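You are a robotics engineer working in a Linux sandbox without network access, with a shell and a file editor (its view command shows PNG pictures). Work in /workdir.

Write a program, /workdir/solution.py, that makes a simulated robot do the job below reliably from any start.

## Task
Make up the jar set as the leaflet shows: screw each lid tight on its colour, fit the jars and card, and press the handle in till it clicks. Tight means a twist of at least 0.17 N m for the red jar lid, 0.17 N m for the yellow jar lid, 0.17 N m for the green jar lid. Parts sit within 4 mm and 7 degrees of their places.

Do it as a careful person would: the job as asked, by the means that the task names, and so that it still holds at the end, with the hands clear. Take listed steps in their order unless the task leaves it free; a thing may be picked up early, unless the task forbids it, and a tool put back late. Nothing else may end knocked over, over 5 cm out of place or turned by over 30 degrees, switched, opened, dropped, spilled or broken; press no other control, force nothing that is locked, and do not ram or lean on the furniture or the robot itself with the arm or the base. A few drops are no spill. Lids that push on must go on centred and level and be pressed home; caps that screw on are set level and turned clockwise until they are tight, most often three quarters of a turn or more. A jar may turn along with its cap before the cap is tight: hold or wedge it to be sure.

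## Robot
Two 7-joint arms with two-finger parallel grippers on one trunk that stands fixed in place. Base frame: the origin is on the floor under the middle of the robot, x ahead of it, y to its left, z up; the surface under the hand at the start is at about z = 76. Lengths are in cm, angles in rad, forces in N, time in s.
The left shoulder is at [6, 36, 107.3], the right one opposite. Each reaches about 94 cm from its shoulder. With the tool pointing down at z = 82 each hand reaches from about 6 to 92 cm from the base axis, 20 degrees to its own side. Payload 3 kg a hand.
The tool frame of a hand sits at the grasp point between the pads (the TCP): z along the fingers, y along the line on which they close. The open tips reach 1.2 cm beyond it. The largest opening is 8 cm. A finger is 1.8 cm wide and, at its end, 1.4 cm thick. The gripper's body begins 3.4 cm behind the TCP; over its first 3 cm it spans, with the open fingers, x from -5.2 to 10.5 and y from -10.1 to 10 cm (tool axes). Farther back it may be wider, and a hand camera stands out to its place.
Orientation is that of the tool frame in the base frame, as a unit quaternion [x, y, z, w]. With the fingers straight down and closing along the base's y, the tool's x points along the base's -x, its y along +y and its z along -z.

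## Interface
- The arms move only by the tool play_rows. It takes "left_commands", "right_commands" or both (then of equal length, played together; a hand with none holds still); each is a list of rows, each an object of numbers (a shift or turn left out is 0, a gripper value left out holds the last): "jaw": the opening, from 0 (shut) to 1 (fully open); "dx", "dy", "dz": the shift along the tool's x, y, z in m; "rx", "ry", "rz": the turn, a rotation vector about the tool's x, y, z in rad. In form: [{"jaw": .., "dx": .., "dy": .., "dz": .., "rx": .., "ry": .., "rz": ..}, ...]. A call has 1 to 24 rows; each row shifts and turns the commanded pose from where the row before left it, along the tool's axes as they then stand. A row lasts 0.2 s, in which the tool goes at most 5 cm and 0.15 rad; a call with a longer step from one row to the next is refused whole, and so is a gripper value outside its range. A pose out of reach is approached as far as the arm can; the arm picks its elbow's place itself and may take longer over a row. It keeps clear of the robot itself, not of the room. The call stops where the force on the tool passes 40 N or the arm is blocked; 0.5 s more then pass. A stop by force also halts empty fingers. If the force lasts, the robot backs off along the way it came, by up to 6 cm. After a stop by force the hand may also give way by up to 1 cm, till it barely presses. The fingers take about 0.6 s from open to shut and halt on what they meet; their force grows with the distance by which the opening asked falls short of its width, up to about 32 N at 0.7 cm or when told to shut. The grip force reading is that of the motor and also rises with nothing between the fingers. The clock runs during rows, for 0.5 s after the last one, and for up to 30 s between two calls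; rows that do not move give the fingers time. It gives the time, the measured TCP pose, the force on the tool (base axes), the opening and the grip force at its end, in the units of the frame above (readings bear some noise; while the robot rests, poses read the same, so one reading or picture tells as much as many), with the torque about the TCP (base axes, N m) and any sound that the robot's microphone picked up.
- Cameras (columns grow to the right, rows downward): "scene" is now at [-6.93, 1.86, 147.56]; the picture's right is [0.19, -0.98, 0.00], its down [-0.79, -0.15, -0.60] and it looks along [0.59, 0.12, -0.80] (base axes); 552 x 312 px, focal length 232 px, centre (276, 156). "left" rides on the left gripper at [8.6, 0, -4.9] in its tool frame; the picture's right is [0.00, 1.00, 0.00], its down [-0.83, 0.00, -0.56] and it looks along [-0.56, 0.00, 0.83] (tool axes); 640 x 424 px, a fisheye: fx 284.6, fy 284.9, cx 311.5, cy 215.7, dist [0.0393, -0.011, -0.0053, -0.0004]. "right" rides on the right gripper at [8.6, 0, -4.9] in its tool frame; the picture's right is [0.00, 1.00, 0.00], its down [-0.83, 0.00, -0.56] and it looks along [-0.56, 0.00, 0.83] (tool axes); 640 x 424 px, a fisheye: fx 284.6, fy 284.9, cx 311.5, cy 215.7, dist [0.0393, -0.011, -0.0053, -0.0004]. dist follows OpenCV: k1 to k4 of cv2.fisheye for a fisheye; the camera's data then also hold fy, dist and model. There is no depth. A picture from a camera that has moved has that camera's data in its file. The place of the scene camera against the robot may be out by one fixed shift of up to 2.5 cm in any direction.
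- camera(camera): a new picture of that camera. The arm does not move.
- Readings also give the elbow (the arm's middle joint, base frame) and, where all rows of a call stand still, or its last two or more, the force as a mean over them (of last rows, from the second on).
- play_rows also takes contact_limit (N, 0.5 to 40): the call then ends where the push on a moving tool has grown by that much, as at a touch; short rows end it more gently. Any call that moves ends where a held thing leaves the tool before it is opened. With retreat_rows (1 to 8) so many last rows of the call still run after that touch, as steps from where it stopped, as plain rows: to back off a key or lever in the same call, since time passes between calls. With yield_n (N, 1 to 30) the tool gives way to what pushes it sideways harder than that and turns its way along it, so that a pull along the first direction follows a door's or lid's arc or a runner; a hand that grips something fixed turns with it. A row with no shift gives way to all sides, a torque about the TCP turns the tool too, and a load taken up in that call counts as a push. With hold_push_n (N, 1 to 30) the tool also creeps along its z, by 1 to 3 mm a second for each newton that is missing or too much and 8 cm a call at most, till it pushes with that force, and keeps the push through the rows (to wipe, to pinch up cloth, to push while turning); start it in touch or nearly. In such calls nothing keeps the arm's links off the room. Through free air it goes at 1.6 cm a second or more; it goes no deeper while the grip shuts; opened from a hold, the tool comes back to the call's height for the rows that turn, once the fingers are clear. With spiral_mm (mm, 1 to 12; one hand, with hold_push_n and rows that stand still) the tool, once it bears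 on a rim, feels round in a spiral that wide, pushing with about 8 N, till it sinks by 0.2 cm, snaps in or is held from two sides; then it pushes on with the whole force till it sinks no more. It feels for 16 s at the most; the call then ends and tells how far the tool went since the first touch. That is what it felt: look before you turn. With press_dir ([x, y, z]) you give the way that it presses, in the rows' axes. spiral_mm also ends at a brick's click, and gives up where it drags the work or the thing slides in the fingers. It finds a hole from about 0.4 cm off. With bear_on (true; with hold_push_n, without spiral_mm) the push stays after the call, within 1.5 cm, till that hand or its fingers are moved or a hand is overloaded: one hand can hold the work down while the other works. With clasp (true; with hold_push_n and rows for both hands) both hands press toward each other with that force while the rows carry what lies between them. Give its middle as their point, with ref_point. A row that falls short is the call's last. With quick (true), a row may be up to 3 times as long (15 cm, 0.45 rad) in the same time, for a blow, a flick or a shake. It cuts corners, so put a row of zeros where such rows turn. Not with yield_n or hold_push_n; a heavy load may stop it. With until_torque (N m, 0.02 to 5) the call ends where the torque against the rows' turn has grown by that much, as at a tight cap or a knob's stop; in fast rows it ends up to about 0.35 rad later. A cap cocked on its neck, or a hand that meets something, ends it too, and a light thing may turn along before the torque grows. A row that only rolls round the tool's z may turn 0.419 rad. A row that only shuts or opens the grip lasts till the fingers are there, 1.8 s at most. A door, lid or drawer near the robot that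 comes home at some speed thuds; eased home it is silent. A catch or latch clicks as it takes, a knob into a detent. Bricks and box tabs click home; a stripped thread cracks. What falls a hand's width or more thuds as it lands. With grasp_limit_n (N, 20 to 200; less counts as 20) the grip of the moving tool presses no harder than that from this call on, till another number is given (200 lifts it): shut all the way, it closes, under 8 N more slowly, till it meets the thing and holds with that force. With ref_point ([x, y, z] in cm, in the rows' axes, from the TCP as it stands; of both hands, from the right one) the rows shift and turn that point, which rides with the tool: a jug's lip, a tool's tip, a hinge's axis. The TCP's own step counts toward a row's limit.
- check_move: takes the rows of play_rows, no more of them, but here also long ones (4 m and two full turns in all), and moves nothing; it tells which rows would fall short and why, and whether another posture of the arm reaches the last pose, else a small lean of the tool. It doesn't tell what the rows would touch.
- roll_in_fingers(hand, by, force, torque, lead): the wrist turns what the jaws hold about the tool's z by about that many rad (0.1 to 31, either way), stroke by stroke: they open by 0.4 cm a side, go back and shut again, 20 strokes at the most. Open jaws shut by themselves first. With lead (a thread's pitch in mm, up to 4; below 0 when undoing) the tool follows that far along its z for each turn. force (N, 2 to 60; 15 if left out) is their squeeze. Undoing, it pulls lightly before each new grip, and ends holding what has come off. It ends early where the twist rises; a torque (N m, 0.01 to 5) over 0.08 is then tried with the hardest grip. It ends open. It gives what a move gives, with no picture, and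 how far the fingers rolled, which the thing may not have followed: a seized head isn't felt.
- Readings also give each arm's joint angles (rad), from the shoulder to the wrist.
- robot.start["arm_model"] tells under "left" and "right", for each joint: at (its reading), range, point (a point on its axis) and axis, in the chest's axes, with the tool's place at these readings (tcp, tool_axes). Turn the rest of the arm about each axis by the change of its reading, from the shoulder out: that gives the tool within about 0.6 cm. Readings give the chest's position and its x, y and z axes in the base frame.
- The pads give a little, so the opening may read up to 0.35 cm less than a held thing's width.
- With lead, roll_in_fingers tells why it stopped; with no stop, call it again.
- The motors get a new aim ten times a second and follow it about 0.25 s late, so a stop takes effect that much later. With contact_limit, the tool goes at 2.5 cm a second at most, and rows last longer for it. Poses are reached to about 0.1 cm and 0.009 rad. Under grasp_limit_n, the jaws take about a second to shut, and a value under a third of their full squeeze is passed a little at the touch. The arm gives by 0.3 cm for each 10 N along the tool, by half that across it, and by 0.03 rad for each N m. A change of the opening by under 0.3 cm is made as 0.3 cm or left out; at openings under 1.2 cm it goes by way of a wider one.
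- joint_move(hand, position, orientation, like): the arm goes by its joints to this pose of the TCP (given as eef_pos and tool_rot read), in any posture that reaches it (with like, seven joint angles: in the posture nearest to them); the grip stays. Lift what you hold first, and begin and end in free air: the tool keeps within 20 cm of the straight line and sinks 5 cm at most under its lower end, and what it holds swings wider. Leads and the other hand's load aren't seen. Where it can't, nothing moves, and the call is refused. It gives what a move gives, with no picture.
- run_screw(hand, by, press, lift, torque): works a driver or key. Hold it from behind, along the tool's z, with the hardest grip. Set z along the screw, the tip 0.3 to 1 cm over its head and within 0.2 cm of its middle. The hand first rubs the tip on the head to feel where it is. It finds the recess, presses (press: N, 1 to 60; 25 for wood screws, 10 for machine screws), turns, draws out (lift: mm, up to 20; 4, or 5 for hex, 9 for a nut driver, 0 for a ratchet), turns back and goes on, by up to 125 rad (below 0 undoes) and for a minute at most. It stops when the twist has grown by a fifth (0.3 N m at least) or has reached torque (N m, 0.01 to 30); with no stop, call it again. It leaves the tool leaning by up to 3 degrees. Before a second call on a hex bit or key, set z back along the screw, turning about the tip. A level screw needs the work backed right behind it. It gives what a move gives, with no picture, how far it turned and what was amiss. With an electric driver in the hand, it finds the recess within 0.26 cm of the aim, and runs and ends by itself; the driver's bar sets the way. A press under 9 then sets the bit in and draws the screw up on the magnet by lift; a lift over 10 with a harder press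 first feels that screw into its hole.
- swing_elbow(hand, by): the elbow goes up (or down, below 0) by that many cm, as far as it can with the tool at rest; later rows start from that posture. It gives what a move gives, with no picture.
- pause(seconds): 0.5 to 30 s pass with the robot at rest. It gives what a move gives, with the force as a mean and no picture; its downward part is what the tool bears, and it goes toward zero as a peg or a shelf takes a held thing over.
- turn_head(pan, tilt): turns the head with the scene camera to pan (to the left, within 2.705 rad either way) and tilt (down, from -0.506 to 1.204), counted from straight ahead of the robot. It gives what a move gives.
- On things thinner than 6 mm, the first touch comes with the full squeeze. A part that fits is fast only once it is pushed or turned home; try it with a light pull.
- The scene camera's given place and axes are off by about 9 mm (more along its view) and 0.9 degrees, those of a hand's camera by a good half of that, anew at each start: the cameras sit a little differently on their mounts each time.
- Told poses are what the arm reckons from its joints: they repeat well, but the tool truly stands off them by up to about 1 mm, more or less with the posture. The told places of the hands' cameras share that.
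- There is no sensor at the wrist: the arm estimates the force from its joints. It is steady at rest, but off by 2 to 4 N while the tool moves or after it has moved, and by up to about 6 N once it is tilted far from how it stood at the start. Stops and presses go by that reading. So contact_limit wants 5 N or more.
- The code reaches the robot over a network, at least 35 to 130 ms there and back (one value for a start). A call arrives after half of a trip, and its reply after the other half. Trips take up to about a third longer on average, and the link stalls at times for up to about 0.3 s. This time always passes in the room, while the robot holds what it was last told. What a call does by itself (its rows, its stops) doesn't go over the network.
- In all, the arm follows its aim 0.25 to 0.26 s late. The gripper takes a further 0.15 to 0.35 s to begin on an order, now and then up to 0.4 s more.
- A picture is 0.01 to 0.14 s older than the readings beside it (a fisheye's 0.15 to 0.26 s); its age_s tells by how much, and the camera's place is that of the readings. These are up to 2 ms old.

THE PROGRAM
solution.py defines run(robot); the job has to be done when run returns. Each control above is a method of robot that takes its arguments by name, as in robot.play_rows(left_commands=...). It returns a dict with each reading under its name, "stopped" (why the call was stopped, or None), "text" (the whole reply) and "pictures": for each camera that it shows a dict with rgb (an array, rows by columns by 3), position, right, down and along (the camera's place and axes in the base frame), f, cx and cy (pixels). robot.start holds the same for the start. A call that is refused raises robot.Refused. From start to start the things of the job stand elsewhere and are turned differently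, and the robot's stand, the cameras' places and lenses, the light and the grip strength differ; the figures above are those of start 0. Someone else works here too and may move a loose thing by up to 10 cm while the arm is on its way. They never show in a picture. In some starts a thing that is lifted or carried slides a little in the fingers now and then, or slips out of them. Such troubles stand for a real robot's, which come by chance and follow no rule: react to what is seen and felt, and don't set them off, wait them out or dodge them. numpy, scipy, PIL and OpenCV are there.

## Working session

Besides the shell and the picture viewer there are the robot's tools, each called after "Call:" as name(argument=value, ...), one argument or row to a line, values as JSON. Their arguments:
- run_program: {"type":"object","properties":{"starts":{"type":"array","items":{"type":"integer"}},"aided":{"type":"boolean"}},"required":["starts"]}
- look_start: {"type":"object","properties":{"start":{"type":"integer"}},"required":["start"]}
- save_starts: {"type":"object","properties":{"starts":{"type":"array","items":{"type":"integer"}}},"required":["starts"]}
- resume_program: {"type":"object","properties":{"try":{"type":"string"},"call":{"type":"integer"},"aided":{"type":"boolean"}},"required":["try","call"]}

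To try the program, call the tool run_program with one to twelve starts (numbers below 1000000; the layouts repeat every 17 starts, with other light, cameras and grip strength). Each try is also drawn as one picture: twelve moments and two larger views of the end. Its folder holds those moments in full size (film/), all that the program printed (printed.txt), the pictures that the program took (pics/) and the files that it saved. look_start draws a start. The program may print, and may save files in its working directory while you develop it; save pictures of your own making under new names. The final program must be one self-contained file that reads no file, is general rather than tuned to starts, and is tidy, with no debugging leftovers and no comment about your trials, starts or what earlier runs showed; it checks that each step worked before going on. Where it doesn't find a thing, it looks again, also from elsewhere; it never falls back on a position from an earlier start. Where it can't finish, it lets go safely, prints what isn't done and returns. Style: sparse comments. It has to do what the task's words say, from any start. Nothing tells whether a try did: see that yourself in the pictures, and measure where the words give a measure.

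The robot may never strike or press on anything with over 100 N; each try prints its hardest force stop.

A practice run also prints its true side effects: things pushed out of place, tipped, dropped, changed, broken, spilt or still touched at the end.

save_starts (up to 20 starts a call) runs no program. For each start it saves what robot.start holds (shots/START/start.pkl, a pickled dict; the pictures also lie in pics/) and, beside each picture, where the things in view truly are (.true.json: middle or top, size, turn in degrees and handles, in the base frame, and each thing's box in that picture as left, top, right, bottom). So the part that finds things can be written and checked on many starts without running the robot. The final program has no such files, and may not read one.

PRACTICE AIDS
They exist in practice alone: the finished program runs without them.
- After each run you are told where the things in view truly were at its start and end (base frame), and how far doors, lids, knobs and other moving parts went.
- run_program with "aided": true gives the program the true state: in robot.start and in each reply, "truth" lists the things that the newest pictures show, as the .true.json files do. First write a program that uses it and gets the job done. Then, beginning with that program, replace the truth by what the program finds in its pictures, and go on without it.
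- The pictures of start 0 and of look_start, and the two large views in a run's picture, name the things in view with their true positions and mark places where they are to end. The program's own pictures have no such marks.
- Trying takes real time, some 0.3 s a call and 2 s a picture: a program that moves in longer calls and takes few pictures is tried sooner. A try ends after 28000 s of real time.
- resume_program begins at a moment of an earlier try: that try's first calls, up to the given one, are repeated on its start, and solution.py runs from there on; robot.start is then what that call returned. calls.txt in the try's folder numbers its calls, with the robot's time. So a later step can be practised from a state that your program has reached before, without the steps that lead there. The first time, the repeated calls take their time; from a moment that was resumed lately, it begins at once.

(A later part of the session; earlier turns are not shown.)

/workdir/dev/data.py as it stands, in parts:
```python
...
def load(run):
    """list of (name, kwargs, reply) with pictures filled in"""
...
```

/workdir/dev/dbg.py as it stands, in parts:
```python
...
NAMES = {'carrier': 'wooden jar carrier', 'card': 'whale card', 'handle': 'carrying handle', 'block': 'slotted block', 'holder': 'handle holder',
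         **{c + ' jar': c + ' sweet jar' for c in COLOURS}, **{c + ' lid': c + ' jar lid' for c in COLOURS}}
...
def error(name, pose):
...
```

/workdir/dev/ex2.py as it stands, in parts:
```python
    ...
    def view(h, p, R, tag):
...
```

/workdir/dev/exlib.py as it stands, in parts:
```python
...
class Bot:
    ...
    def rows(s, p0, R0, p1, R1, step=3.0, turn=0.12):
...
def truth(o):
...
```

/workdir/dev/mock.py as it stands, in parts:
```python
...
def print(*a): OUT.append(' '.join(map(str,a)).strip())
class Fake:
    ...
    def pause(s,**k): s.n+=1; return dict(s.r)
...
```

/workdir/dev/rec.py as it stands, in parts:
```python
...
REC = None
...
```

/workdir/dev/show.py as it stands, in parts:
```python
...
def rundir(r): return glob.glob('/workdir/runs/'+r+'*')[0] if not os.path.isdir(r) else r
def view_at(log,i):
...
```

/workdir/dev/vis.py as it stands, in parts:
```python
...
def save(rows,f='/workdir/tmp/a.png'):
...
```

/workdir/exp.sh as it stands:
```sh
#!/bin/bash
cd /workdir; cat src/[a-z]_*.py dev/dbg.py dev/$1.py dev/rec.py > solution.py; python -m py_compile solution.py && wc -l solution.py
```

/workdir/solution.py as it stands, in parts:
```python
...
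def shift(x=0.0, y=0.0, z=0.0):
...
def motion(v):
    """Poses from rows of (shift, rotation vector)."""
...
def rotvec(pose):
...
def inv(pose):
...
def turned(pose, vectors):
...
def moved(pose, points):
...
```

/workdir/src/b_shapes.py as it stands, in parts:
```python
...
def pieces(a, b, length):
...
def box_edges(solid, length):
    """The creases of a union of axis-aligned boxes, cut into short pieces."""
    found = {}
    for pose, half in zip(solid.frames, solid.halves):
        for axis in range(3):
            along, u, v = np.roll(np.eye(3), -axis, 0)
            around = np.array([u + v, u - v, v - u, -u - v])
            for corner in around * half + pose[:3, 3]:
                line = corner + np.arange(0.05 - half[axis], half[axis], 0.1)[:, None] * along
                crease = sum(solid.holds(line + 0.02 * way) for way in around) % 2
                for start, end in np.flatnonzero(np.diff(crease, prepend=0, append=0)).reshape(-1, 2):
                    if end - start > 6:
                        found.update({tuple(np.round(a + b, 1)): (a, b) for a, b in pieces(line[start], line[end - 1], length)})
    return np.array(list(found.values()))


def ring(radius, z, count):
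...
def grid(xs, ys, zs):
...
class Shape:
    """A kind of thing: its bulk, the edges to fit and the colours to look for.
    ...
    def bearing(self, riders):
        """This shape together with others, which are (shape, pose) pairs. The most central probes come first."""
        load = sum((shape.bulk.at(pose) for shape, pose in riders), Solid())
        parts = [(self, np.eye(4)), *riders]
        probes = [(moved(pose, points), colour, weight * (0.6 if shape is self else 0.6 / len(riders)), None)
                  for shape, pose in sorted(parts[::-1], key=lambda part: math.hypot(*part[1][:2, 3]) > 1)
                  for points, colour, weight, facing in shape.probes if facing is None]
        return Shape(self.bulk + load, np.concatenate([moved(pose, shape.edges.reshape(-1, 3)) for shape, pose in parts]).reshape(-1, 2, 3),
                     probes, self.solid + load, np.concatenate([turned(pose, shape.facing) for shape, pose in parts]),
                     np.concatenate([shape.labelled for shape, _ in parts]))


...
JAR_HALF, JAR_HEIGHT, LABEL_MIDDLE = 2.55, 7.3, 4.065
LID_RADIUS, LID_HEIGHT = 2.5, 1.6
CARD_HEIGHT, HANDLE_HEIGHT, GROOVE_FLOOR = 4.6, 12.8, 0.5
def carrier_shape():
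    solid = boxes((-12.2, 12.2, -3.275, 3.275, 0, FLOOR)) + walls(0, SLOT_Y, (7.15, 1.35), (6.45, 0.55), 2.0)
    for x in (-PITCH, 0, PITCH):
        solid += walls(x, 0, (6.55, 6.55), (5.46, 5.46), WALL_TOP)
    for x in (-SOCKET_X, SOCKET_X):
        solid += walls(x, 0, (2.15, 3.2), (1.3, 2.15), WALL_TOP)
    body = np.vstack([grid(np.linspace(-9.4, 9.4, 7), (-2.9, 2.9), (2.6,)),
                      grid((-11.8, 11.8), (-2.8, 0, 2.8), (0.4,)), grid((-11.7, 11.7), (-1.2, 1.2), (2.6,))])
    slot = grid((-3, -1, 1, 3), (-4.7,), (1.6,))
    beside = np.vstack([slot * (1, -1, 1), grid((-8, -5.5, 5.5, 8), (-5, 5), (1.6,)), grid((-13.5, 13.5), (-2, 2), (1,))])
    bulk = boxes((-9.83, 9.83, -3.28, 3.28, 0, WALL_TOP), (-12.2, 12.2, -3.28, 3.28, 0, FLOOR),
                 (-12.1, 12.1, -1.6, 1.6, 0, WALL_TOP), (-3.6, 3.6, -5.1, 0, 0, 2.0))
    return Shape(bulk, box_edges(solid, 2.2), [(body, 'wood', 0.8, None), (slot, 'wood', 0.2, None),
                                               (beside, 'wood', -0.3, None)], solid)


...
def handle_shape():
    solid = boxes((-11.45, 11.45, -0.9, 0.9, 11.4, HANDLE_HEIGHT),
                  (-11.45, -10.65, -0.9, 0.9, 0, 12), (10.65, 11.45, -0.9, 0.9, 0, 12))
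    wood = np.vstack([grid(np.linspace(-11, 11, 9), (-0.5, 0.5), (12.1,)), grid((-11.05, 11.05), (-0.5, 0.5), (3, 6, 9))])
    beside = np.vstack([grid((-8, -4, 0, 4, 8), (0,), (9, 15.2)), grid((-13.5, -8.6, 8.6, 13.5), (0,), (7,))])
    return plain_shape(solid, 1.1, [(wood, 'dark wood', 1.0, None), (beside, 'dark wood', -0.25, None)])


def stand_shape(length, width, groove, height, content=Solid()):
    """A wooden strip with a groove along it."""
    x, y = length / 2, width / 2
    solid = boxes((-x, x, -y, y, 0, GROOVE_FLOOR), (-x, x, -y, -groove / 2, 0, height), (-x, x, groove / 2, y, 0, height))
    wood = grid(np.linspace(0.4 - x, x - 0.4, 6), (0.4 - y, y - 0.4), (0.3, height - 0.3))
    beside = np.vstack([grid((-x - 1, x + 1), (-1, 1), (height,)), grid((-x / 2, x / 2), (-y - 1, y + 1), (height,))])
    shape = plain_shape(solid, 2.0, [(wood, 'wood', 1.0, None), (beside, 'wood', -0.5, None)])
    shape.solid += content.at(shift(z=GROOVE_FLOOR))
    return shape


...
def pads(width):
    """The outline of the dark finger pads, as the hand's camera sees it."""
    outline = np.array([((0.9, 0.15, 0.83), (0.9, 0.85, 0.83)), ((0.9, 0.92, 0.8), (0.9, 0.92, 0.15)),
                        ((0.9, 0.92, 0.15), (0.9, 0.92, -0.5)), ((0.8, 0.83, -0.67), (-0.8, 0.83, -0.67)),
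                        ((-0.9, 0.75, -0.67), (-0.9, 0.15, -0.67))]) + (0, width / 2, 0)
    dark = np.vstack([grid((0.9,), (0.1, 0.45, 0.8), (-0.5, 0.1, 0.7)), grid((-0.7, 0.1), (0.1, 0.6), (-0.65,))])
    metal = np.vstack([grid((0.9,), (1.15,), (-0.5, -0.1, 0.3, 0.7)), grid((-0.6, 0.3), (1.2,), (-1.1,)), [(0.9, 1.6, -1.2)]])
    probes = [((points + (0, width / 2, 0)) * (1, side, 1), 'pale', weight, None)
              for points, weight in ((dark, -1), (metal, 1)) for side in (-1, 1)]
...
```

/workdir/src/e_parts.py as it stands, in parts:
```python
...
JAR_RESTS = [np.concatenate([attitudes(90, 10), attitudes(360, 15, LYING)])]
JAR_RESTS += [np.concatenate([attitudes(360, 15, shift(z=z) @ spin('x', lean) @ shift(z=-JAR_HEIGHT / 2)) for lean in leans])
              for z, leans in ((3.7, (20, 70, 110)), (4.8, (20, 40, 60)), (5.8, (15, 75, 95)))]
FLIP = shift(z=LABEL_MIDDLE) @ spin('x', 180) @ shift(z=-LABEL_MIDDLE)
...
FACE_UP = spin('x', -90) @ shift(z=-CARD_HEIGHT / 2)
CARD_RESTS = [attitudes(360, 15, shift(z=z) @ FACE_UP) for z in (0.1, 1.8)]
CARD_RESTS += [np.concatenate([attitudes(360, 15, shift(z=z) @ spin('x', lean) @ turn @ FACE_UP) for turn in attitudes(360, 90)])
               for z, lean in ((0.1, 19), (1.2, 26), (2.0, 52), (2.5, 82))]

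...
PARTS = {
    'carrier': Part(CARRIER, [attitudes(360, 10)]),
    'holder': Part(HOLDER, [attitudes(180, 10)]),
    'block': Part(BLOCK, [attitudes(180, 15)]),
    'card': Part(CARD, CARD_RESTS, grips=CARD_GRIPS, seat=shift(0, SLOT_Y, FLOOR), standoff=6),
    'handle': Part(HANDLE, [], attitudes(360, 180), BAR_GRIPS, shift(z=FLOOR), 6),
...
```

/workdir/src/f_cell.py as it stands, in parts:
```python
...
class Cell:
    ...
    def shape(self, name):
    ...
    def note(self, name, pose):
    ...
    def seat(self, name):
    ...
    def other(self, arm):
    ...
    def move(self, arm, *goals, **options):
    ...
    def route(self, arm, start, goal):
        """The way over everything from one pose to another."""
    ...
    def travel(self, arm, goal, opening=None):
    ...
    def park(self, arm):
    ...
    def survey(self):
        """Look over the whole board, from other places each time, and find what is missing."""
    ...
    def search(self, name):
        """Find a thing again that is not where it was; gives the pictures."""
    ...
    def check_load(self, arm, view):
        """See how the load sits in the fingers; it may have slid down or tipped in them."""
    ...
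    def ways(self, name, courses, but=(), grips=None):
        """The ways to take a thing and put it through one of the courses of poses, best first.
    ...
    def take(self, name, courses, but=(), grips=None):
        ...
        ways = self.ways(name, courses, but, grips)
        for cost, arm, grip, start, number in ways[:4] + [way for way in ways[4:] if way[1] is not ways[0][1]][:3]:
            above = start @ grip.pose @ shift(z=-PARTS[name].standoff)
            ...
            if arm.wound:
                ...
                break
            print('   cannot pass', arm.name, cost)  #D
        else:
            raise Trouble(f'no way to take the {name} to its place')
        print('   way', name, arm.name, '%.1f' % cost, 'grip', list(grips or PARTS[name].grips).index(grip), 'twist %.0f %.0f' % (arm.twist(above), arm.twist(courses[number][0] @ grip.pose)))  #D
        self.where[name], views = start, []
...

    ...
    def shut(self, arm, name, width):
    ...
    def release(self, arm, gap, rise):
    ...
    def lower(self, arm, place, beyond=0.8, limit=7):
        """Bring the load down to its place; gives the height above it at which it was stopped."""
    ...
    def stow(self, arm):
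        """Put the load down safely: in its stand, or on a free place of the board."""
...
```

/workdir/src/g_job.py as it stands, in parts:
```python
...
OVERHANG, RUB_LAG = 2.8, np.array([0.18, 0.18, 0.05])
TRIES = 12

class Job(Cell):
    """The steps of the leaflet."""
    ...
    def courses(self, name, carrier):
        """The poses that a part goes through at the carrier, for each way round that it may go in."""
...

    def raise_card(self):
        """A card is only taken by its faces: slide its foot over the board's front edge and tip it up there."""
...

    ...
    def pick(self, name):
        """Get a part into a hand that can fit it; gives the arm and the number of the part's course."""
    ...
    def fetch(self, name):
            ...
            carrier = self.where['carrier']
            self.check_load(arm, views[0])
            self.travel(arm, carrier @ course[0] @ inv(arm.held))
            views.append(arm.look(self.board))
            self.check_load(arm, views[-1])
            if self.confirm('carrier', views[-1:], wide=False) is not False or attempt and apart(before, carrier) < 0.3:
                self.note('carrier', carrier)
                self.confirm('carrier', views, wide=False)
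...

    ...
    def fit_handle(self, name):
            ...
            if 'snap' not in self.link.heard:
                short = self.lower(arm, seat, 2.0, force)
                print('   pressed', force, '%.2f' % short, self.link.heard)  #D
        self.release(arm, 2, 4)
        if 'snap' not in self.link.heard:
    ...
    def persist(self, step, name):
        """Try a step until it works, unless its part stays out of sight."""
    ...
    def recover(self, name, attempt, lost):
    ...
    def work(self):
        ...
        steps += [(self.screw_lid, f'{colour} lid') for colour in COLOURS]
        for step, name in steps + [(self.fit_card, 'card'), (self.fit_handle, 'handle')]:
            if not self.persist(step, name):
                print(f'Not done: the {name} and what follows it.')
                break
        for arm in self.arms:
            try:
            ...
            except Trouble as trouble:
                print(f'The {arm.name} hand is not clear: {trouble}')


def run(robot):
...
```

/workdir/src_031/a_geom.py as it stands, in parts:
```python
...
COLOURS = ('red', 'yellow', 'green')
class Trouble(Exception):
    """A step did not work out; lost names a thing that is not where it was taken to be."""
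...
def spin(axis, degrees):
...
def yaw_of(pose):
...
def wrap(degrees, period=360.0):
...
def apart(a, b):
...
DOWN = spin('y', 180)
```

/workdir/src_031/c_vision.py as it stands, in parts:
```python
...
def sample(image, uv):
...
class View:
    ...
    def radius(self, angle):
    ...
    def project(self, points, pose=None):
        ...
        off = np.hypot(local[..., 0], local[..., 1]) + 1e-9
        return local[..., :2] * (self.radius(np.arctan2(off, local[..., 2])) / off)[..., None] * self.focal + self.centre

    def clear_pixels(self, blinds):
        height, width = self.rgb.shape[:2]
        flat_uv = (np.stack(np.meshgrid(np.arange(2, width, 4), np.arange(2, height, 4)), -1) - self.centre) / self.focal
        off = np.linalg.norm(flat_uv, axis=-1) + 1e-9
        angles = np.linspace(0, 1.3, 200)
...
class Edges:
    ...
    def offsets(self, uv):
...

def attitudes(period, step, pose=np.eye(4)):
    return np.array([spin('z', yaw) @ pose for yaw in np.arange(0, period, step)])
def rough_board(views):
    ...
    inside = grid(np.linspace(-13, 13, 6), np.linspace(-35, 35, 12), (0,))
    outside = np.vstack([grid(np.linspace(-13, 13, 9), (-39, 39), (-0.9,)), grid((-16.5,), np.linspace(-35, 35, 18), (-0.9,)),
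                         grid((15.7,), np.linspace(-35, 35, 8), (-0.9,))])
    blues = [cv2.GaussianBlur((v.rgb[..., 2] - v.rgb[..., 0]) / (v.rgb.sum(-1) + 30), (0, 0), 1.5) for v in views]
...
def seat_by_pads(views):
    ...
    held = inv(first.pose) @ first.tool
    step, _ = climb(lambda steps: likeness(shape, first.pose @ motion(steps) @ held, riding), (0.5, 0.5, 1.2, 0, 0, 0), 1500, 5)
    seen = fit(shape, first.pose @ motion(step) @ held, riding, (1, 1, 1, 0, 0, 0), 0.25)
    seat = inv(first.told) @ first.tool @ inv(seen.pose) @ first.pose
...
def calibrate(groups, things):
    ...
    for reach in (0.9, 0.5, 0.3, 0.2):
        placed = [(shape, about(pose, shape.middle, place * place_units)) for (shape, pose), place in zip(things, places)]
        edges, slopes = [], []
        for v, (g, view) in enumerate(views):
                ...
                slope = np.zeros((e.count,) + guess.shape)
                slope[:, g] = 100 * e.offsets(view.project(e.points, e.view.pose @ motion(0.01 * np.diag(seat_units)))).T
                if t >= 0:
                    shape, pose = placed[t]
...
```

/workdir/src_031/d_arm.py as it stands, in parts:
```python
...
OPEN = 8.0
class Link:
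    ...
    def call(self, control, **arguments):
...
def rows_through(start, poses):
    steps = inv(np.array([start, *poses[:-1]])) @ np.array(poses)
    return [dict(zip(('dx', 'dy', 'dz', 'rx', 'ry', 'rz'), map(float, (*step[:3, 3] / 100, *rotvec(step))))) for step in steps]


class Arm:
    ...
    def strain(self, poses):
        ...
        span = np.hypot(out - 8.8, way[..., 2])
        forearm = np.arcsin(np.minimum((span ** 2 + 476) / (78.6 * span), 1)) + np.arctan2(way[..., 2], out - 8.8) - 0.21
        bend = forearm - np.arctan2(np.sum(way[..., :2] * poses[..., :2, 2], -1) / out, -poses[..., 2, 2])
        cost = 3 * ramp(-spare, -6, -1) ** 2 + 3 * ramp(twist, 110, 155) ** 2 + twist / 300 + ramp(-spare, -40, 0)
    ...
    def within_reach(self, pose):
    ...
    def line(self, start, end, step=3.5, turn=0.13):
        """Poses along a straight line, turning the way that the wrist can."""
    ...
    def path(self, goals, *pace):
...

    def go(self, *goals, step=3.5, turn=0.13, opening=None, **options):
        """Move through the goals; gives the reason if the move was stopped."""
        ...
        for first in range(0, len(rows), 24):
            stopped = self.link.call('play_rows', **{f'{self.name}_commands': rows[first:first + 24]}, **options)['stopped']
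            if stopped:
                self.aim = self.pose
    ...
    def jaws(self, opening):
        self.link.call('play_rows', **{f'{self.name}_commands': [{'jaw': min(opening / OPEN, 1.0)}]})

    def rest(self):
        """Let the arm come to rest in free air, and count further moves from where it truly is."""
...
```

```bash
cd /workdir && cp -r src src_038 && python - <<'E'
def edit(p,*pairs):
    s=open(p).read()
    for a,b in pairs:
        assert s.count(a)==1,(p,a,s.count(a)); s=s.replace(a,b)
    open(p,'w').write(s)
edit('src/b_shapes.py',
("""                        found.update({tuple(np.round(a + b, 1)): (a, b) for a, b in pieces(line[start], line[end - 1], length)})
""","""                        for a, b in pieces(line[start], line[end - 1], length):
                            found[tuple(np.round(a + b, 1))] = a, b
"""),
("""        return Shape(self.bulk + load, np.concatenate([moved(pose, shape.edges.reshape(-1, 3)) for shape, pose in parts]).reshape(-1, 2, 3),
                     probes, self.solid + load, np.concatenate([turned(pose, shape.facing) for shape, pose in parts]),
                     np.concatenate([shape.labelled for shape, _ in parts]))
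""","""        edges = np.concatenate([moved(pose, shape.edges) for shape, pose in parts])
        facing = np.concatenate([turned(pose, shape.facing) for shape, pose in parts])
        labelled = np.concatenate([shape.labelled for shape, _ in parts])
        return Shape(self.bulk + load, edges, probes, self.solid + load, facing, labelled)
"""),
("grid((-8, -5.5, 5.5, 8), (-5, 5), (1.6,)), grid((-13.5","grid((-8, -5.5, 5.5, 8), (-5, 5), (1.6,)),\n                        grid((-13.5"),
("(-0.5, 0.5), (12.1,)), grid((-11.05","(-0.5, 0.5), (12.1,)),\n                      grid((-11.05"),
("(-x, x, -y, y, 0, GROOVE_FLOOR), (-x, x, -y, -groove","(-x, x, -y, y, 0, GROOVE_FLOOR),\n                  (-x, x, -y, -groove"),
("(1.2,), (-1.1,)), [(0.9, 1.6","(1.2,), (-1.1,)),\n                       [(0.9, 1.6"))
edit('src/c_vision.py',
("""        return local[..., :2] * (self.radius(np.arctan2(off, local[..., 2])) / off)[..., None] * self.focal + self.centre
""","""        scale = self.radius(np.arctan2(off, local[..., 2])) / off
        return local[..., :2] * scale[..., None] * self.focal + self.centre
"""),
("""        flat_uv = (np.stack(np.meshgrid(np.arange(2, width, 4), np.arange(2, height, 4)), -1) - self.centre) / self.focal
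""","""        pixels = np.stack(np.meshgrid(np.arange(2, width, 4), np.arange(2, height, 4)), -1)
        flat_uv = (pixels - self.centre) / self.focal
"""),
("(-39, 39), (-0.9,)), grid((-16.5,)","(-39, 39), (-0.9,)),\n                         grid((-16.5,)"),
("held, riding), (0.5, 0.5, 1.2","held, riding),\n                    (0.5, 0.5, 1.2"),
("place * place_units)) for (shape, pose), place in","place * place_units))\n                  for (shape, pose), place in"),
("""                slope[:, g] = 100 * e.offsets(view.project(e.points, e.view.pose @ motion(0.01 * np.diag(seat_units)))).T
""","""                nudged = e.view.pose @ motion(0.01 * np.diag(seat_units))
                slope[:, g] = 100 * e.offsets(view.project(e.points, nudged)).T
"""))
edit('src/d_arm.py',
("""    return [dict(zip(('dx', 'dy', 'dz', 'rx', 'ry', 'rz'), map(float, (*step[:3, 3] / 100, *rotvec(step))))) for step in steps]
""","""    rows = np.hstack([steps[:, :3, 3] / 100, rotvec(steps)])
    return [dict(zip(('dx', 'dy', 'dz', 'rx', 'ry', 'rz'), row)) for row in rows.tolist()]
"""),
("""        forearm = np.arcsin(np.minimum((span ** 2 + 476) / (78.6 * span), 1)) + np.arctan2(way[..., 2], out - 8.8) - 0.21
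""","""        forearm = np.arcsin(np.minimum((span ** 2 + 476) / (78.6 * span), 1)) - 0.21
        forearm += np.arctan2(way[..., 2], out - 8.8)
"""),
("""            stopped = self.link.call('play_rows', **{f'{self.name}_commands': rows[first:first + 24]}, **options)['stopped']
""","""            stopped = self.play(rows[first:first + 24], **options)
"""),
("""        self.link.call('play_rows', **{f'{self.name}_commands': [{'jaw': min(opening / OPEN, 1.0)}]})
""","""        self.play([{'jaw': min(opening / OPEN, 1.0)}])
"""),
("""    def go(self,""","""    def play(self, rows, **options):
        return self.link.call('play_rows', **{f'{self.name}_commands': rows}, **options)['stopped']

    def go(self,"""))
edit('src/e_parts.py',
("shift(z=-JAR_HEIGHT / 2)) for lean in leans])","shift(z=-JAR_HEIGHT / 2))\n                              for lean in leans])"),
("@ turn @ FACE_UP) for turn in","@ turn @ FACE_UP)\n                               for turn in"))
edit('src/f_cell.py',
("for cost, arm, grip, start, number in ways[:4]","for _, arm, grip, start, number in ways[:4]"),
("arm.name, cost)  #D","arm.name, _)  #D"),
("'%.1f' % cost, 'grip'","'%.1f' % _, 'grip'"))
edit('src/g_job.py',
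("""                short = self.lower(arm, seat, 2.0, force)
                print('   pressed', force, '%.2f' % short, self.link.heard)  #D
""","""                self.lower(arm, seat, 2.0, force)
                print('   pressed', force, '%.2f' % (inv(seat) @ arm.pose @ arm.held)[2, 3], self.link.heard)  #D
"""),
("""        for step, name in steps + [(self.fit_card, 'card'), (self.fit_handle, 'handle')]:
            if not self.persist(step, name):
                print(f'Not done: the {name} and what follows it.')
                break
""","""        steps += [(self.fit_card, 'card'), (self.fit_handle, 'handle')]
        while steps and self.persist(*steps[0]):
            steps.pop(0)
"""),
("""                print(f'The {arm.name} hand is not clear: {trouble}')
""","""                print(f'The {arm.name} hand is not clear: {trouble}')
        print('Not done: ' + ', '.join(name for _, name in steps) if steps else 'The set is made up.')
"""))
E
./build.sh final && awk 'length>120' solution.py | wc -l; python dev/mock.py 1 8 9 2>&1 | cut -c1-330; sed -n '/    def persist/,$p' solution.py
```

```text
1785 solution.py
0
1 3s 406 calls red jar L 1.1 g0 58 58; yellow jar L 1.1 g0 46 60; green jar L 2.1 g11 28 79; red lid L 1.2 g0 93 103; yellow lid L 1.3 g0 96 105; green lid L 2.1 g0 110 106; drag 0.0 L [  0. -12.] 50; card R 2.0 g12 25 -37; sag 0.00; handle R 1.7 g0 -57 -30; The set is made up.
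8 1s 391 calls red jar L 1.1 g0 -29 -25; yellow jar L 1.5 g0 49 -20; green jar L 2.9 g0 -21 -16; red lid L 1.5 g0 19 20; yellow lid L 1.2 g0 25 25; green lid R 2.0 g0 4 63; card R 0.9 g12 29 9; sag 0.00; handle R 4.0 g1 -53 16; The set is made up.
9 1s 406 calls red jar L 1.2 g0 -14 -27; yellow jar L 1.1 g0 -23 -22; green jar L 3.4 g19 51 -37; red lid L 1.2 g0 61 18; yellow lid L 1.6 g0 70 23; green lid R 2.3 g0 62 61; card R 1.0 g12 27 7; sag 0.00; drag -6.5 L [-3.  0.] 0; handle R 2.9 g0 -54 11; The set is made up.
    def persist(self, step, name):
        """Try a step until it works, unless its part stays out of sight."""
        unseen = 0
        for attempt in range(TRIES):
            try:
                for needed in ('carrier', name):
                    if needed not in self.where:
                        self.search(needed)
                step(name)
                self.riders[name] = inv(self.where['carrier']) @ self.where[name]
                return True
            except Trouble as trouble:
                print(f'{name}: {trouble}')
                self.recover(name, attempt, trouble.lost)
            unseen += 'carrier' not in self.where or name not in self.where
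            if unseen > 3:
                break
        return False

    def recover(self, name, attempt, lost):
        try:
            for arm in self.arms:
                if arm.load == 'carrier':
                    arm.load, lost = None, 'carrier'
                if not arm.load and arm.pose[2, 3] < 93:
                    arm.rest()
                    self.release(arm, max(1, 3 - arm.width), 5)
                if arm.wound:
                    self.park(arm)
                if arm.load and attempt % 3 == 2:
                    self.stow(arm)
            if lost:
                self.search(lost)
        except Trouble as trouble:
            print(f'{name}: {trouble}')

    def work(self):
        steps = [(self.fit_jar, f'{colour} jar') for colour in COLOURS]
        steps += [(self.screw_lid, f'{colour} lid') for colour in COLOURS]
        steps += [(self.fit_card, 'card'), (self.fit_handle, 'handle')]
        while steps and self.persist(*steps[0]):
            steps.pop(0)
        for arm in self.arms:
            try:
                if arm.load:
                    self.stow(arm)
                self.park(arm)
            except Trouble as trouble:
                print(f'The {arm.name} hand is not clear: {trouble}')
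        print('Not done: ' + ', '.join(name for _, name in steps) if steps else 'The set is made up.')


def run(robot):
    Job(robot).work()
```

```bash
cd /workdir && python dev/brief.py 038_start302 038_start306 038_start309 | grep -a "red lid" | cut -c1-60; cat > dev/ex10.py <<'E'


def boot(robot, riders):
    start = robot.pause(seconds=0.5)
    start['pictures'] = {c: robot.camera(camera=c)['pictures'][c] for c in ('scene', 'left', 'right')}
    robot.start = start
    job = Job(robot)
    for arm in job.arms:
        arm.plain = [0.185, -0.01, 0.093, 2.056, 0.0, 1.094, 0.274] if arm.name == 'left' else [0.15, -0.243, 0.129, 2.262, 0.035, 1.121, 0.26]
        arm.jaws(8)
    job.riders = {n: PARTS[n].seat.copy() for n in riders}
    job.survey()
    return job

def held(job, name):
    for attempt in range(4):
        try:
            if name not in job.where: job.search(name)
            return job.pick(name)
        except Trouble as t:
            print('pick:', t); job.recover(name, attempt, t.lost)
            if name not in job.where: return None

def drop(job, arm, name, number, rng):
    goal = job.courses(name, job.where['carrier'])[number, 0] @ inv(arm.held)
    tool = goal; carrier = job.where['carrier']
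    turn = spin('z', wrap(yaw_of(carrier) - yaw_of(tool @ DOWN), 180))
    lifted = shift(*tool[:2, 3], max(tool[2, 3] + 7, 94)) @ turn @ shift(*-tool[:3, 3]) @ tool
    side = min((arm.within_reach(shift(*s * 9 * carrier[:3, 1]) @ lifted) for s in (-1, 1)), key=lambda p: apart(p, arm.pose))
    job.park(job.other(arm))
    poses = arm.path(job.route(arm, arm.aim, side) + job.route(arm, side, goal))
    k = rng.integers(1, len(poses))
    rows = rows_through(arm.aim, poses[:min(k + 4, len(poses))])
    rows[max(k - 2, 0)]['jaw'] = (arm.width + 0.8) / 8
    for a in range(0, len(rows), 24): arm.play(rows[a:a + 24])
    arm.rest(); job.note(name, arm.pose @ arm.held); arm.load = None
    job.move(arm, shift(z=4) @ arm.aim); arm.rest()
    try: job.search(name)
    except Trouble as t: print('search', t)
    t = REC.truth[NAMES[name]]
    print('LANDED', name, k, len(poses), t['centre'], t['tilt'], 'in carrier', moved(inv(carrier), np.array(t['centre'])), name in job.where and error(name, job.where[name]))
    return t

def run(robot):
    job = boot(robot, [f'{c} jar' for c in COLOURS])
    rng = np.random.default_rng(int(robot.start['left_eef_pos'][0] * 100) + SEED)
    for c in COLOURS:
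        name = c + ' lid'
        for k in range(5):
            try:
                got = held(job, name)
                if not got: print('NOT HELD', name); break
                if drop(job, got[0], name, got[1], rng)['tilt'] > 60: break
            except Trouble as t:
                print('drop:', t); job.recover(name, 0, name)
SEED = 1
E
./exp.sh ex10
```

```text
   [104] red lid R 1.3 g0 0.03 tight@467 F10 max-early 0.36 
   [100] red lid R 1.3 g0 0.08 tight@482 F9 max-early 0.30 [
   [99] red lid L 1.7 g0 -0.05 tight@462 F11 max-early 0.15 
1912 solution.py
```

Call:
resume_program(
  try="038_start302",
  call=101,
  aided=true,
)

```text
start 302: the program ran to its end; ended at 517 s after 187 calls; force stops 0; side effects: none; picture: runs/039_start302/film.png
truly, at the start (base frame, cm): wooden jar carrier middle [63.6, 6.0, 78.4], turned -90.0 degrees; red sweet jar middle [72.2, 22.8, 80.5], turned 105.0 degrees; yellow sweet jar middle [52.4, 4.4, 80.5], turned 157.0 degrees; green sweet jar middle [44.1, 25.7, 80.2], turned -77.0 degrees; whale card middle [70.0, -15.0, 79.7], turned -90.0 degrees; red jar lid middle [44.1, 0.0, 77.3], turned -133.0 degrees; yellow jar lid middle [47.5, 13.7, 77.7], turned 39.0 degrees; green jar lid middle [49.0, -8.1, 77.7], turned 7.0 degrees; carrying handle middle [61.5, -26.5, 83.8], turned 0.0 degrees; gift with a red bow middle [86.0, 35.7, 85.9], turned -89.0 degrees; handle holder middle [61.5, -26.5, 77.9], turned 0.0 degrees; maroon gift middle [86.1, 35.9, 79.2], turned -91.0 degrees; beige work board middle [60.5, 6.0, 76.4], turned -90.0 degrees; slotted block middle [70.0, -15.0, 77.7], turned -90.0 degrees; leaflet middle [87.5, 1.0, 89.3], turned -90.0 degrees
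truly, at the end (base frame, cm): wooden jar carrier middle [66.5, 10.0, 78.4], turned -90.0 degrees; red sweet jar middle [67.3, 16.6, 81.3], turned 91.0 degrees; yellow sweet jar middle [67.5, 10.1, 81.3], turned 180.0 degrees; green sweet jar middle [67.4, 3.4, 81.3], turned -90.0 degrees; whale card middle [70.0, -15.0, 79.7], turned -90.0 degrees; red jar lid middle [56.0, 10.7, 77.7], turned 148.0 degrees; yellow jar lid middle [56.1, -6.4, 77.7], turned -92.0 degrees; green jar lid middle [59.1, 3.5, 77.7], turned -96.0 degrees; carrying handle middle [61.5, -26.5, 83.8], turned 0.0 degrees; leaflet middle [87.5, 1.0, 89.3], turned -90.0 degrees; beige work board middle [60.5, 6.0, 76.4], turned -90.0 degrees; slotted block middle [70.0, -15.0, 77.7], turned -90.0 degrees; gift with a red bow middle [86.0, 35.7, 85.9], turned -89.0 degrees; handle holder middle [61.5, -26.5, 77.9], turned 0.0 degrees; maroon gift middle [86.1, 35.9, 79.2], turned -91.0 degrees; gift tag middle [103.0, -16.0, 76.0], turned -84.0 degrees
[58] LANDED red lid 9 21 [52.7, 8.6, 77.7] 0 in carrier [ -2.54 -11.78   0.8 ] (-0.02 -0.02 0.00 0.0 0.0)
[79] LANDED red lid 21 22 [51.6, 21.1, 77.7] 0 in carrier [-15.03 -12.89   0.8 ] (-0.08 -0.11 0.00 0.0 0.0)
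[103] LANDED red lid 15 17 [56.0, 10.7, 77.7] 180 in carrier [-4.64 -8.48  0.8 ] (0.06 -0.03 0.00 0.0 -180.0)
[127] LANDED yellow lid 16 18 [56.1, -6.4, 77.7] 180 in carrier [12.46 -8.37  0.8 ] (0.04 0.13 0.00 0.0 -180.0)
[151] LANDED green lid 14 23 [56.4, -0.9, 77.7] 0 in carrier [ 6.96 -8.07  0.8 ] (-0.09 0.00 0.00 0.0 0.0)
[187] LANDED green lid 13 16 [59.1, 3.5, 77.7] 180 in carrier [ 6.58 -8.27  0.8 ] (0.13 -0.04 0.00 0.0 -180.0)
```

Call:
resume_program(
  try="038_start309",
  call=97,
  aided=true,
)

```text
start 309: the program ran to its end; ended at 686 s after 288 calls; force stops 0; side effects: none; picture: runs/040_start309/film.png
truly, at the start (base frame, cm): wooden jar carrier middle [46.0, 17.8, 78.4], turned 167.0 degrees; red sweet jar middle [37.4, 40.8, 80.5], turned 87.0 degrees; yellow sweet jar middle [42.4, 33.2, 80.5], turned 75.0 degrees; green sweet jar middle [57.9, 40.2, 80.5], turned 50.0 degrees; whale card middle [59.1, -3.7, 79.7], turned -90.0 degrees; red jar lid middle [34.3, 1.4, 77.5], turned 42.0 degrees; yellow jar lid middle [55.7, 29.3, 77.7], turned 32.0 degrees; green jar lid middle [46.7, -0.2, 77.7], turned -101.0 degrees; carrying handle middle [50.5, -15.1, 83.8], turned 0.0 degrees; slotted block middle [59.1, -3.7, 77.7], turned -90.0 degrees; handle holder middle [50.5, -15.1, 77.9], turned 0.0 degrees; beige work board middle [49.8, 17.4, 76.4], turned -90.0 degrees; leaflet middle [76.3, 11.7, 89.3], turned -89.0 degrees; gift with a red bow middle [76.0, 45.7, 85.9], turned -89.0 degrees
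truly, at the end (base frame, cm): wooden jar carrier middle [48.7, 17.9, 78.4], turned -174.0 degrees; red sweet jar middle [55.4, 17.7, 81.3], turned 96.0 degrees; yellow sweet jar middle [48.8, 16.9, 81.3], turned 102.0 degrees; green sweet jar middle [42.3, 16.2, 81.3], turned 8.0 degrees; whale card middle [59.1, -3.7, 79.7], turned -90.0 degrees; red jar lid middle [60.1, 9.8, 77.7], turned 161.0 degrees; yellow jar lid middle [46.6, 26.2, 77.7], turned 167.0 degrees; green jar lid middle [46.1, -2.6, 77.7], turned -138.0 degrees; carrying handle middle [50.5, -15.1, 83.8], turned 0.0 degrees; beige work board middle [49.8, 17.4, 76.4], turned -90.0 degrees; slotted block middle [59.1, -3.7, 77.7], turned -90.0 degrees; leaflet middle [76.3, 11.7, 89.3], turned -89.0 degrees; handle holder middle [50.5, -15.1, 77.9], turned 0.0 degrees; gift with a red bow middle [76.0, 45.7, 85.9], turned -89.0 degrees
truly, parts that move: upper blank right front tab turns from 90 (shut) to 0 (open) degrees: -0 at the start, -0 to -0 on the way, -0 at the end
[62] LANDED red lid 19 22 [44.1, 6.5, 77.7] 0 in carrier [-0.59 10.55  0.8 ] (-0.06 0.01 0.00 0.0 0.0)
[88] LANDED red lid 1 24 [44.1, 6.5, 77.7] 0 in carrier [-0.59 10.55  0.8 ] (0.01 0.00 0.00 0.0 0.0)
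[115] LANDED red lid 17 24 [50.3, 7.2, 77.7] 0 in carrier [-6.49  8.53  0.8 ] (-0.04 -0.07 0.00 0.0 0.0)
[144] LANDED red lid 16 25 [51.1, 8.8, 77.7] 0 in carrier [-6.93  6.79  0.8 ] (-0.02 -0.00 0.00 0.0 0.0)
[184] LANDED red lid 22 25 [60.1, 9.8, 77.7] 180 in carrier [-10.56   8.36   0.8 ] (-0.08 0.08 0.00 0.0 -180.0)
[205] LANDED yellow lid 5 22 [53.9, 28.7, 77.7] 0 in carrier [ -6.54 -11.12   0.8 ] (-0.05 -0.02 0.00 0.0 0.0)
[225] LANDED yellow lid 15 22 [47.9, 25.5, 77.7] 0 in carrier [-0.22 -8.63  0.8 ] (-0.01 0.03 0.00 0.0 0.0)
[246] LANDED yellow lid 23 25 [46.6, 26.2, 77.7] 180 in carrier [ 0.99 -9.47  0.8 ] (-0.13 -0.05 0.00 0.0 -180.0)
[267] LANDED green lid 3 17 [47.0, -0.4, 77.7] 0 in carrier [ 3.62 17.    0.8 ] (-0.01 -0.09 0.00 0.0 0.0)
[288] LANDED green lid 15 17 [46.1, -2.6, 77.7] 180 in carrier [ 4.76 19.09  0.8 ] (0.01 0.09 0.00 0.0 -180.0)
```

```bash
cd /workdir && ls runs | tail -4 && cat > dev/lidpics.py <<'E'
import sys; sys.path.insert(0,'/workdir/dev')
from show import *
rows=[]
for run,name,calls in (('039','red lid',(58,103)),('039','yellow lid',(127,)),('039','green lid',(151,187)),('040','yellow lid',(225,246))):
    log=load(rundir(run))
    for c in calls:
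        idx=[i for i in range(c,0,-1) if log[i][0]=='camera'][:3]; r=[]
        for i in idx:
            v=view_at(log,i); t=v.truth.get(NAMES[name])
            if not t: continue
            uv=v.project(np.array(t['centre'])).astype(int); im=np.pad(cv2.imread(v.file)[...,::-1],((60,60),(60,60),(0,0)))
            r.append(cv2.resize(im[uv[1]+15:uv[1]+105,uv[0]+15:uv[0]+105],None,fx=2.2,fy=2.2,interpolation=cv2.INTER_CUBIC)[::-1,::-1])
        rows.append(r)
save([rows[0]+rows[1],rows[3]+rows[4],rows[5]+rows[6],rows[2]])
E
python dev/lidpics.py
```

```text
038_start310
038_start311
039_start302
040_start309
```

View /workdir/tmp/a.png

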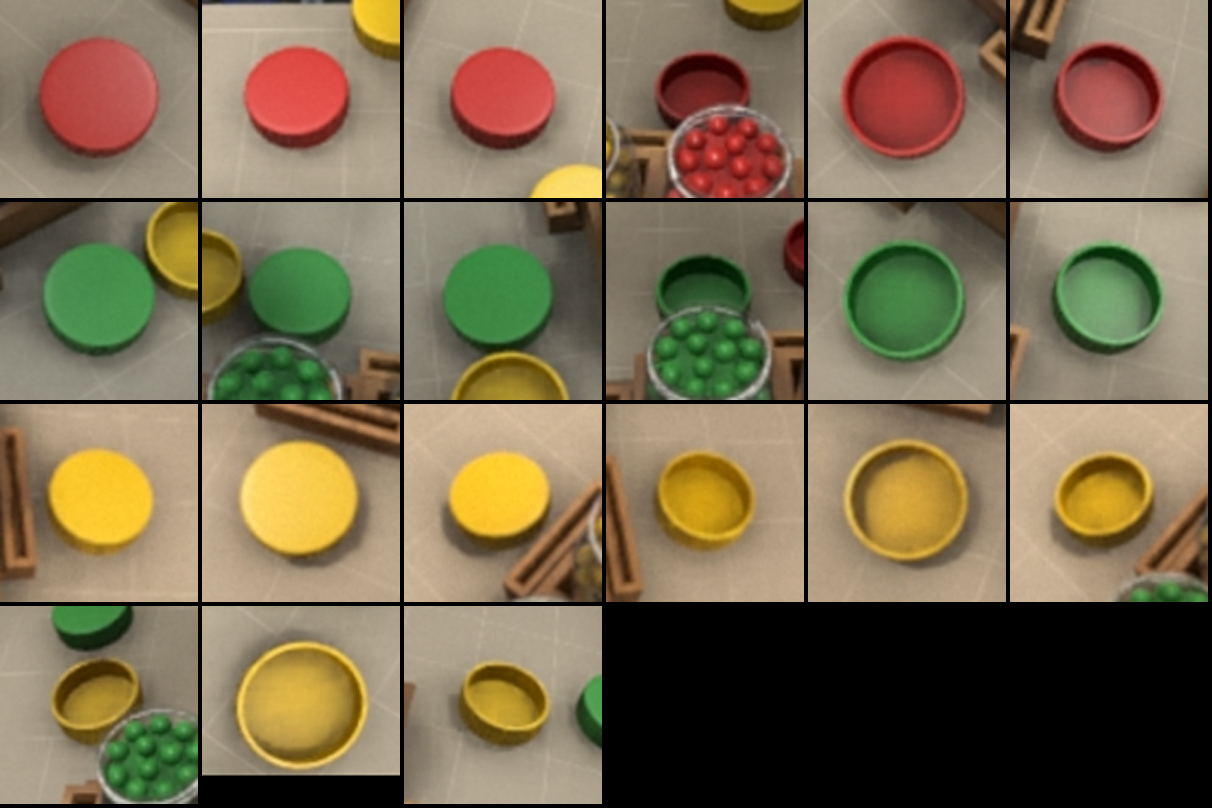

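```bash
cd /workdir && python - <<'E'
def edit(p,*pairs):
    s=open(p).read()
    for a,b in pairs:
        assert s.count(a)==1,(p,a,s.count(a)); s=s.replace(a,b)
    open(p,'w').write(s)
edit('src/c_vision.py',("def attitudes(period",'''def hollowness(lid, view):
    """A lid that is upside down shows a bright rim round a shaded wall, where an upright one is evenly lit."""
    uv = view.project(moved(lid, np.array([ring(radius, LID_HEIGHT, 36) for radius in np.linspace(1.6, 2.5, 10)])))
    light = sample(view.rgb, uv).sum(-1)[:, sample(view.clear, uv).min(0) > 0.99]
    rises = 1 - np.minimum.accumulate(light) / (light + 1)
    return np.median(rises.max(0)) if light.size else 0.0


def attitudes(period'''))
edit('src/g_job.py',("    def raise_card(self):",'''    def turn_over(self, giver):
        """Turn a lid over by passing it to the other hand, which comes from the opposite side."""
        name, taker = giver.load, self.other(giver)
        given, taken = (shift(self.board[0, 3] - 4, arm.side * LID_HEIGHT / 2, 102) @ spin('x', -90 * arm.side)
                        @ spin('z', -45) @ DOWN for arm in (giver, taker))
        self.travel(giver, given)
        self.move(taker, *self.route(taker, taker.aim, taken @ shift(z=-6)), opening=OPEN)
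        taker.rest()
        if self.move(taker, taken, step=1, contact_limit=12) or apart(taker.pose, taken) > 0.5:
            self.park(taker)
            raise Trouble('the hands do not meet')
        self.shut(taker, name, giver.grip.width)
        taker.load, taker.grip, taker.held = name, giver.grip, inv(giver.grip.pose)
        self.release(giver, 2, 6)
        self.stow(taker)

    def raise_card(self):'''),
("""            self.check_load(arm, views[0])
""","""            self.check_load(arm, views[0])
            print('   hollow %.3f' % hollowness(self.where[name], views[0])) if name.endswith('lid') else 0  #D
            if name.endswith('lid') and hollowness(self.where[name], views[0]) > HOLLOW:
                self.turn_over(arm)
                raise Trouble('it was upside down')
"""),
("TRIES = 12","HOLLOW = 0.12\nTRIES = 12"))
E
cat > dev/hollow.py <<'E'
import sys; sys.path.insert(0,'/workdir/dev')
from show import *
res={}
for d in sorted(sum((glob.glob('/workdir/runs/'+p+'*') for p in sys.argv[1:]),[])):
    log=load(d); prev=None
    for i,(n,kw,o) in enumerate(log):
        for nt in o.get('notes',[]):
            if n=='camera' and nt[1].endswith('lid') and nt[0] in('confirm','load','refound'):
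                v=view_at(log,i); t=v.truth.get(NAMES[nt[1]]); pose=nt[3] if nt[3] is not None else nt[2]
                if not t or np.linalg.norm(moved(pose,np.array([0,0,.8]))-t['centre'])>0.5: continue
                res.setdefault((nt[0],t['tilt']>90),[]).append((hollowness(pose,v),os.path.basename(d),i))
for k,v in res.items():
    v.sort(); print(k,len(v),np.percentile([x[0] for x in v],(0,10,50,90,100)).round(3).tolist(),v[-1][1:] if not k[1] else v[0][1:])
E
python dev/hollow.py 032 038 039 040
```

```text
('confirm', False) 155 [0.003, 0.013, 0.064, 0.16, 0.214] ('038_start309', 194)
('load', False) 138 [0.062, 0.132, 0.216, 0.331, 0.574] ('038_start304', 307)
('refound', False) 11 [0.014, 0.015, 0.043, 0.095, 0.134] ('039_start302', 79)
('refound', True) 6 [0.199, 0.242, 0.499, 0.585, 0.611] ('040_start309', 184)
```

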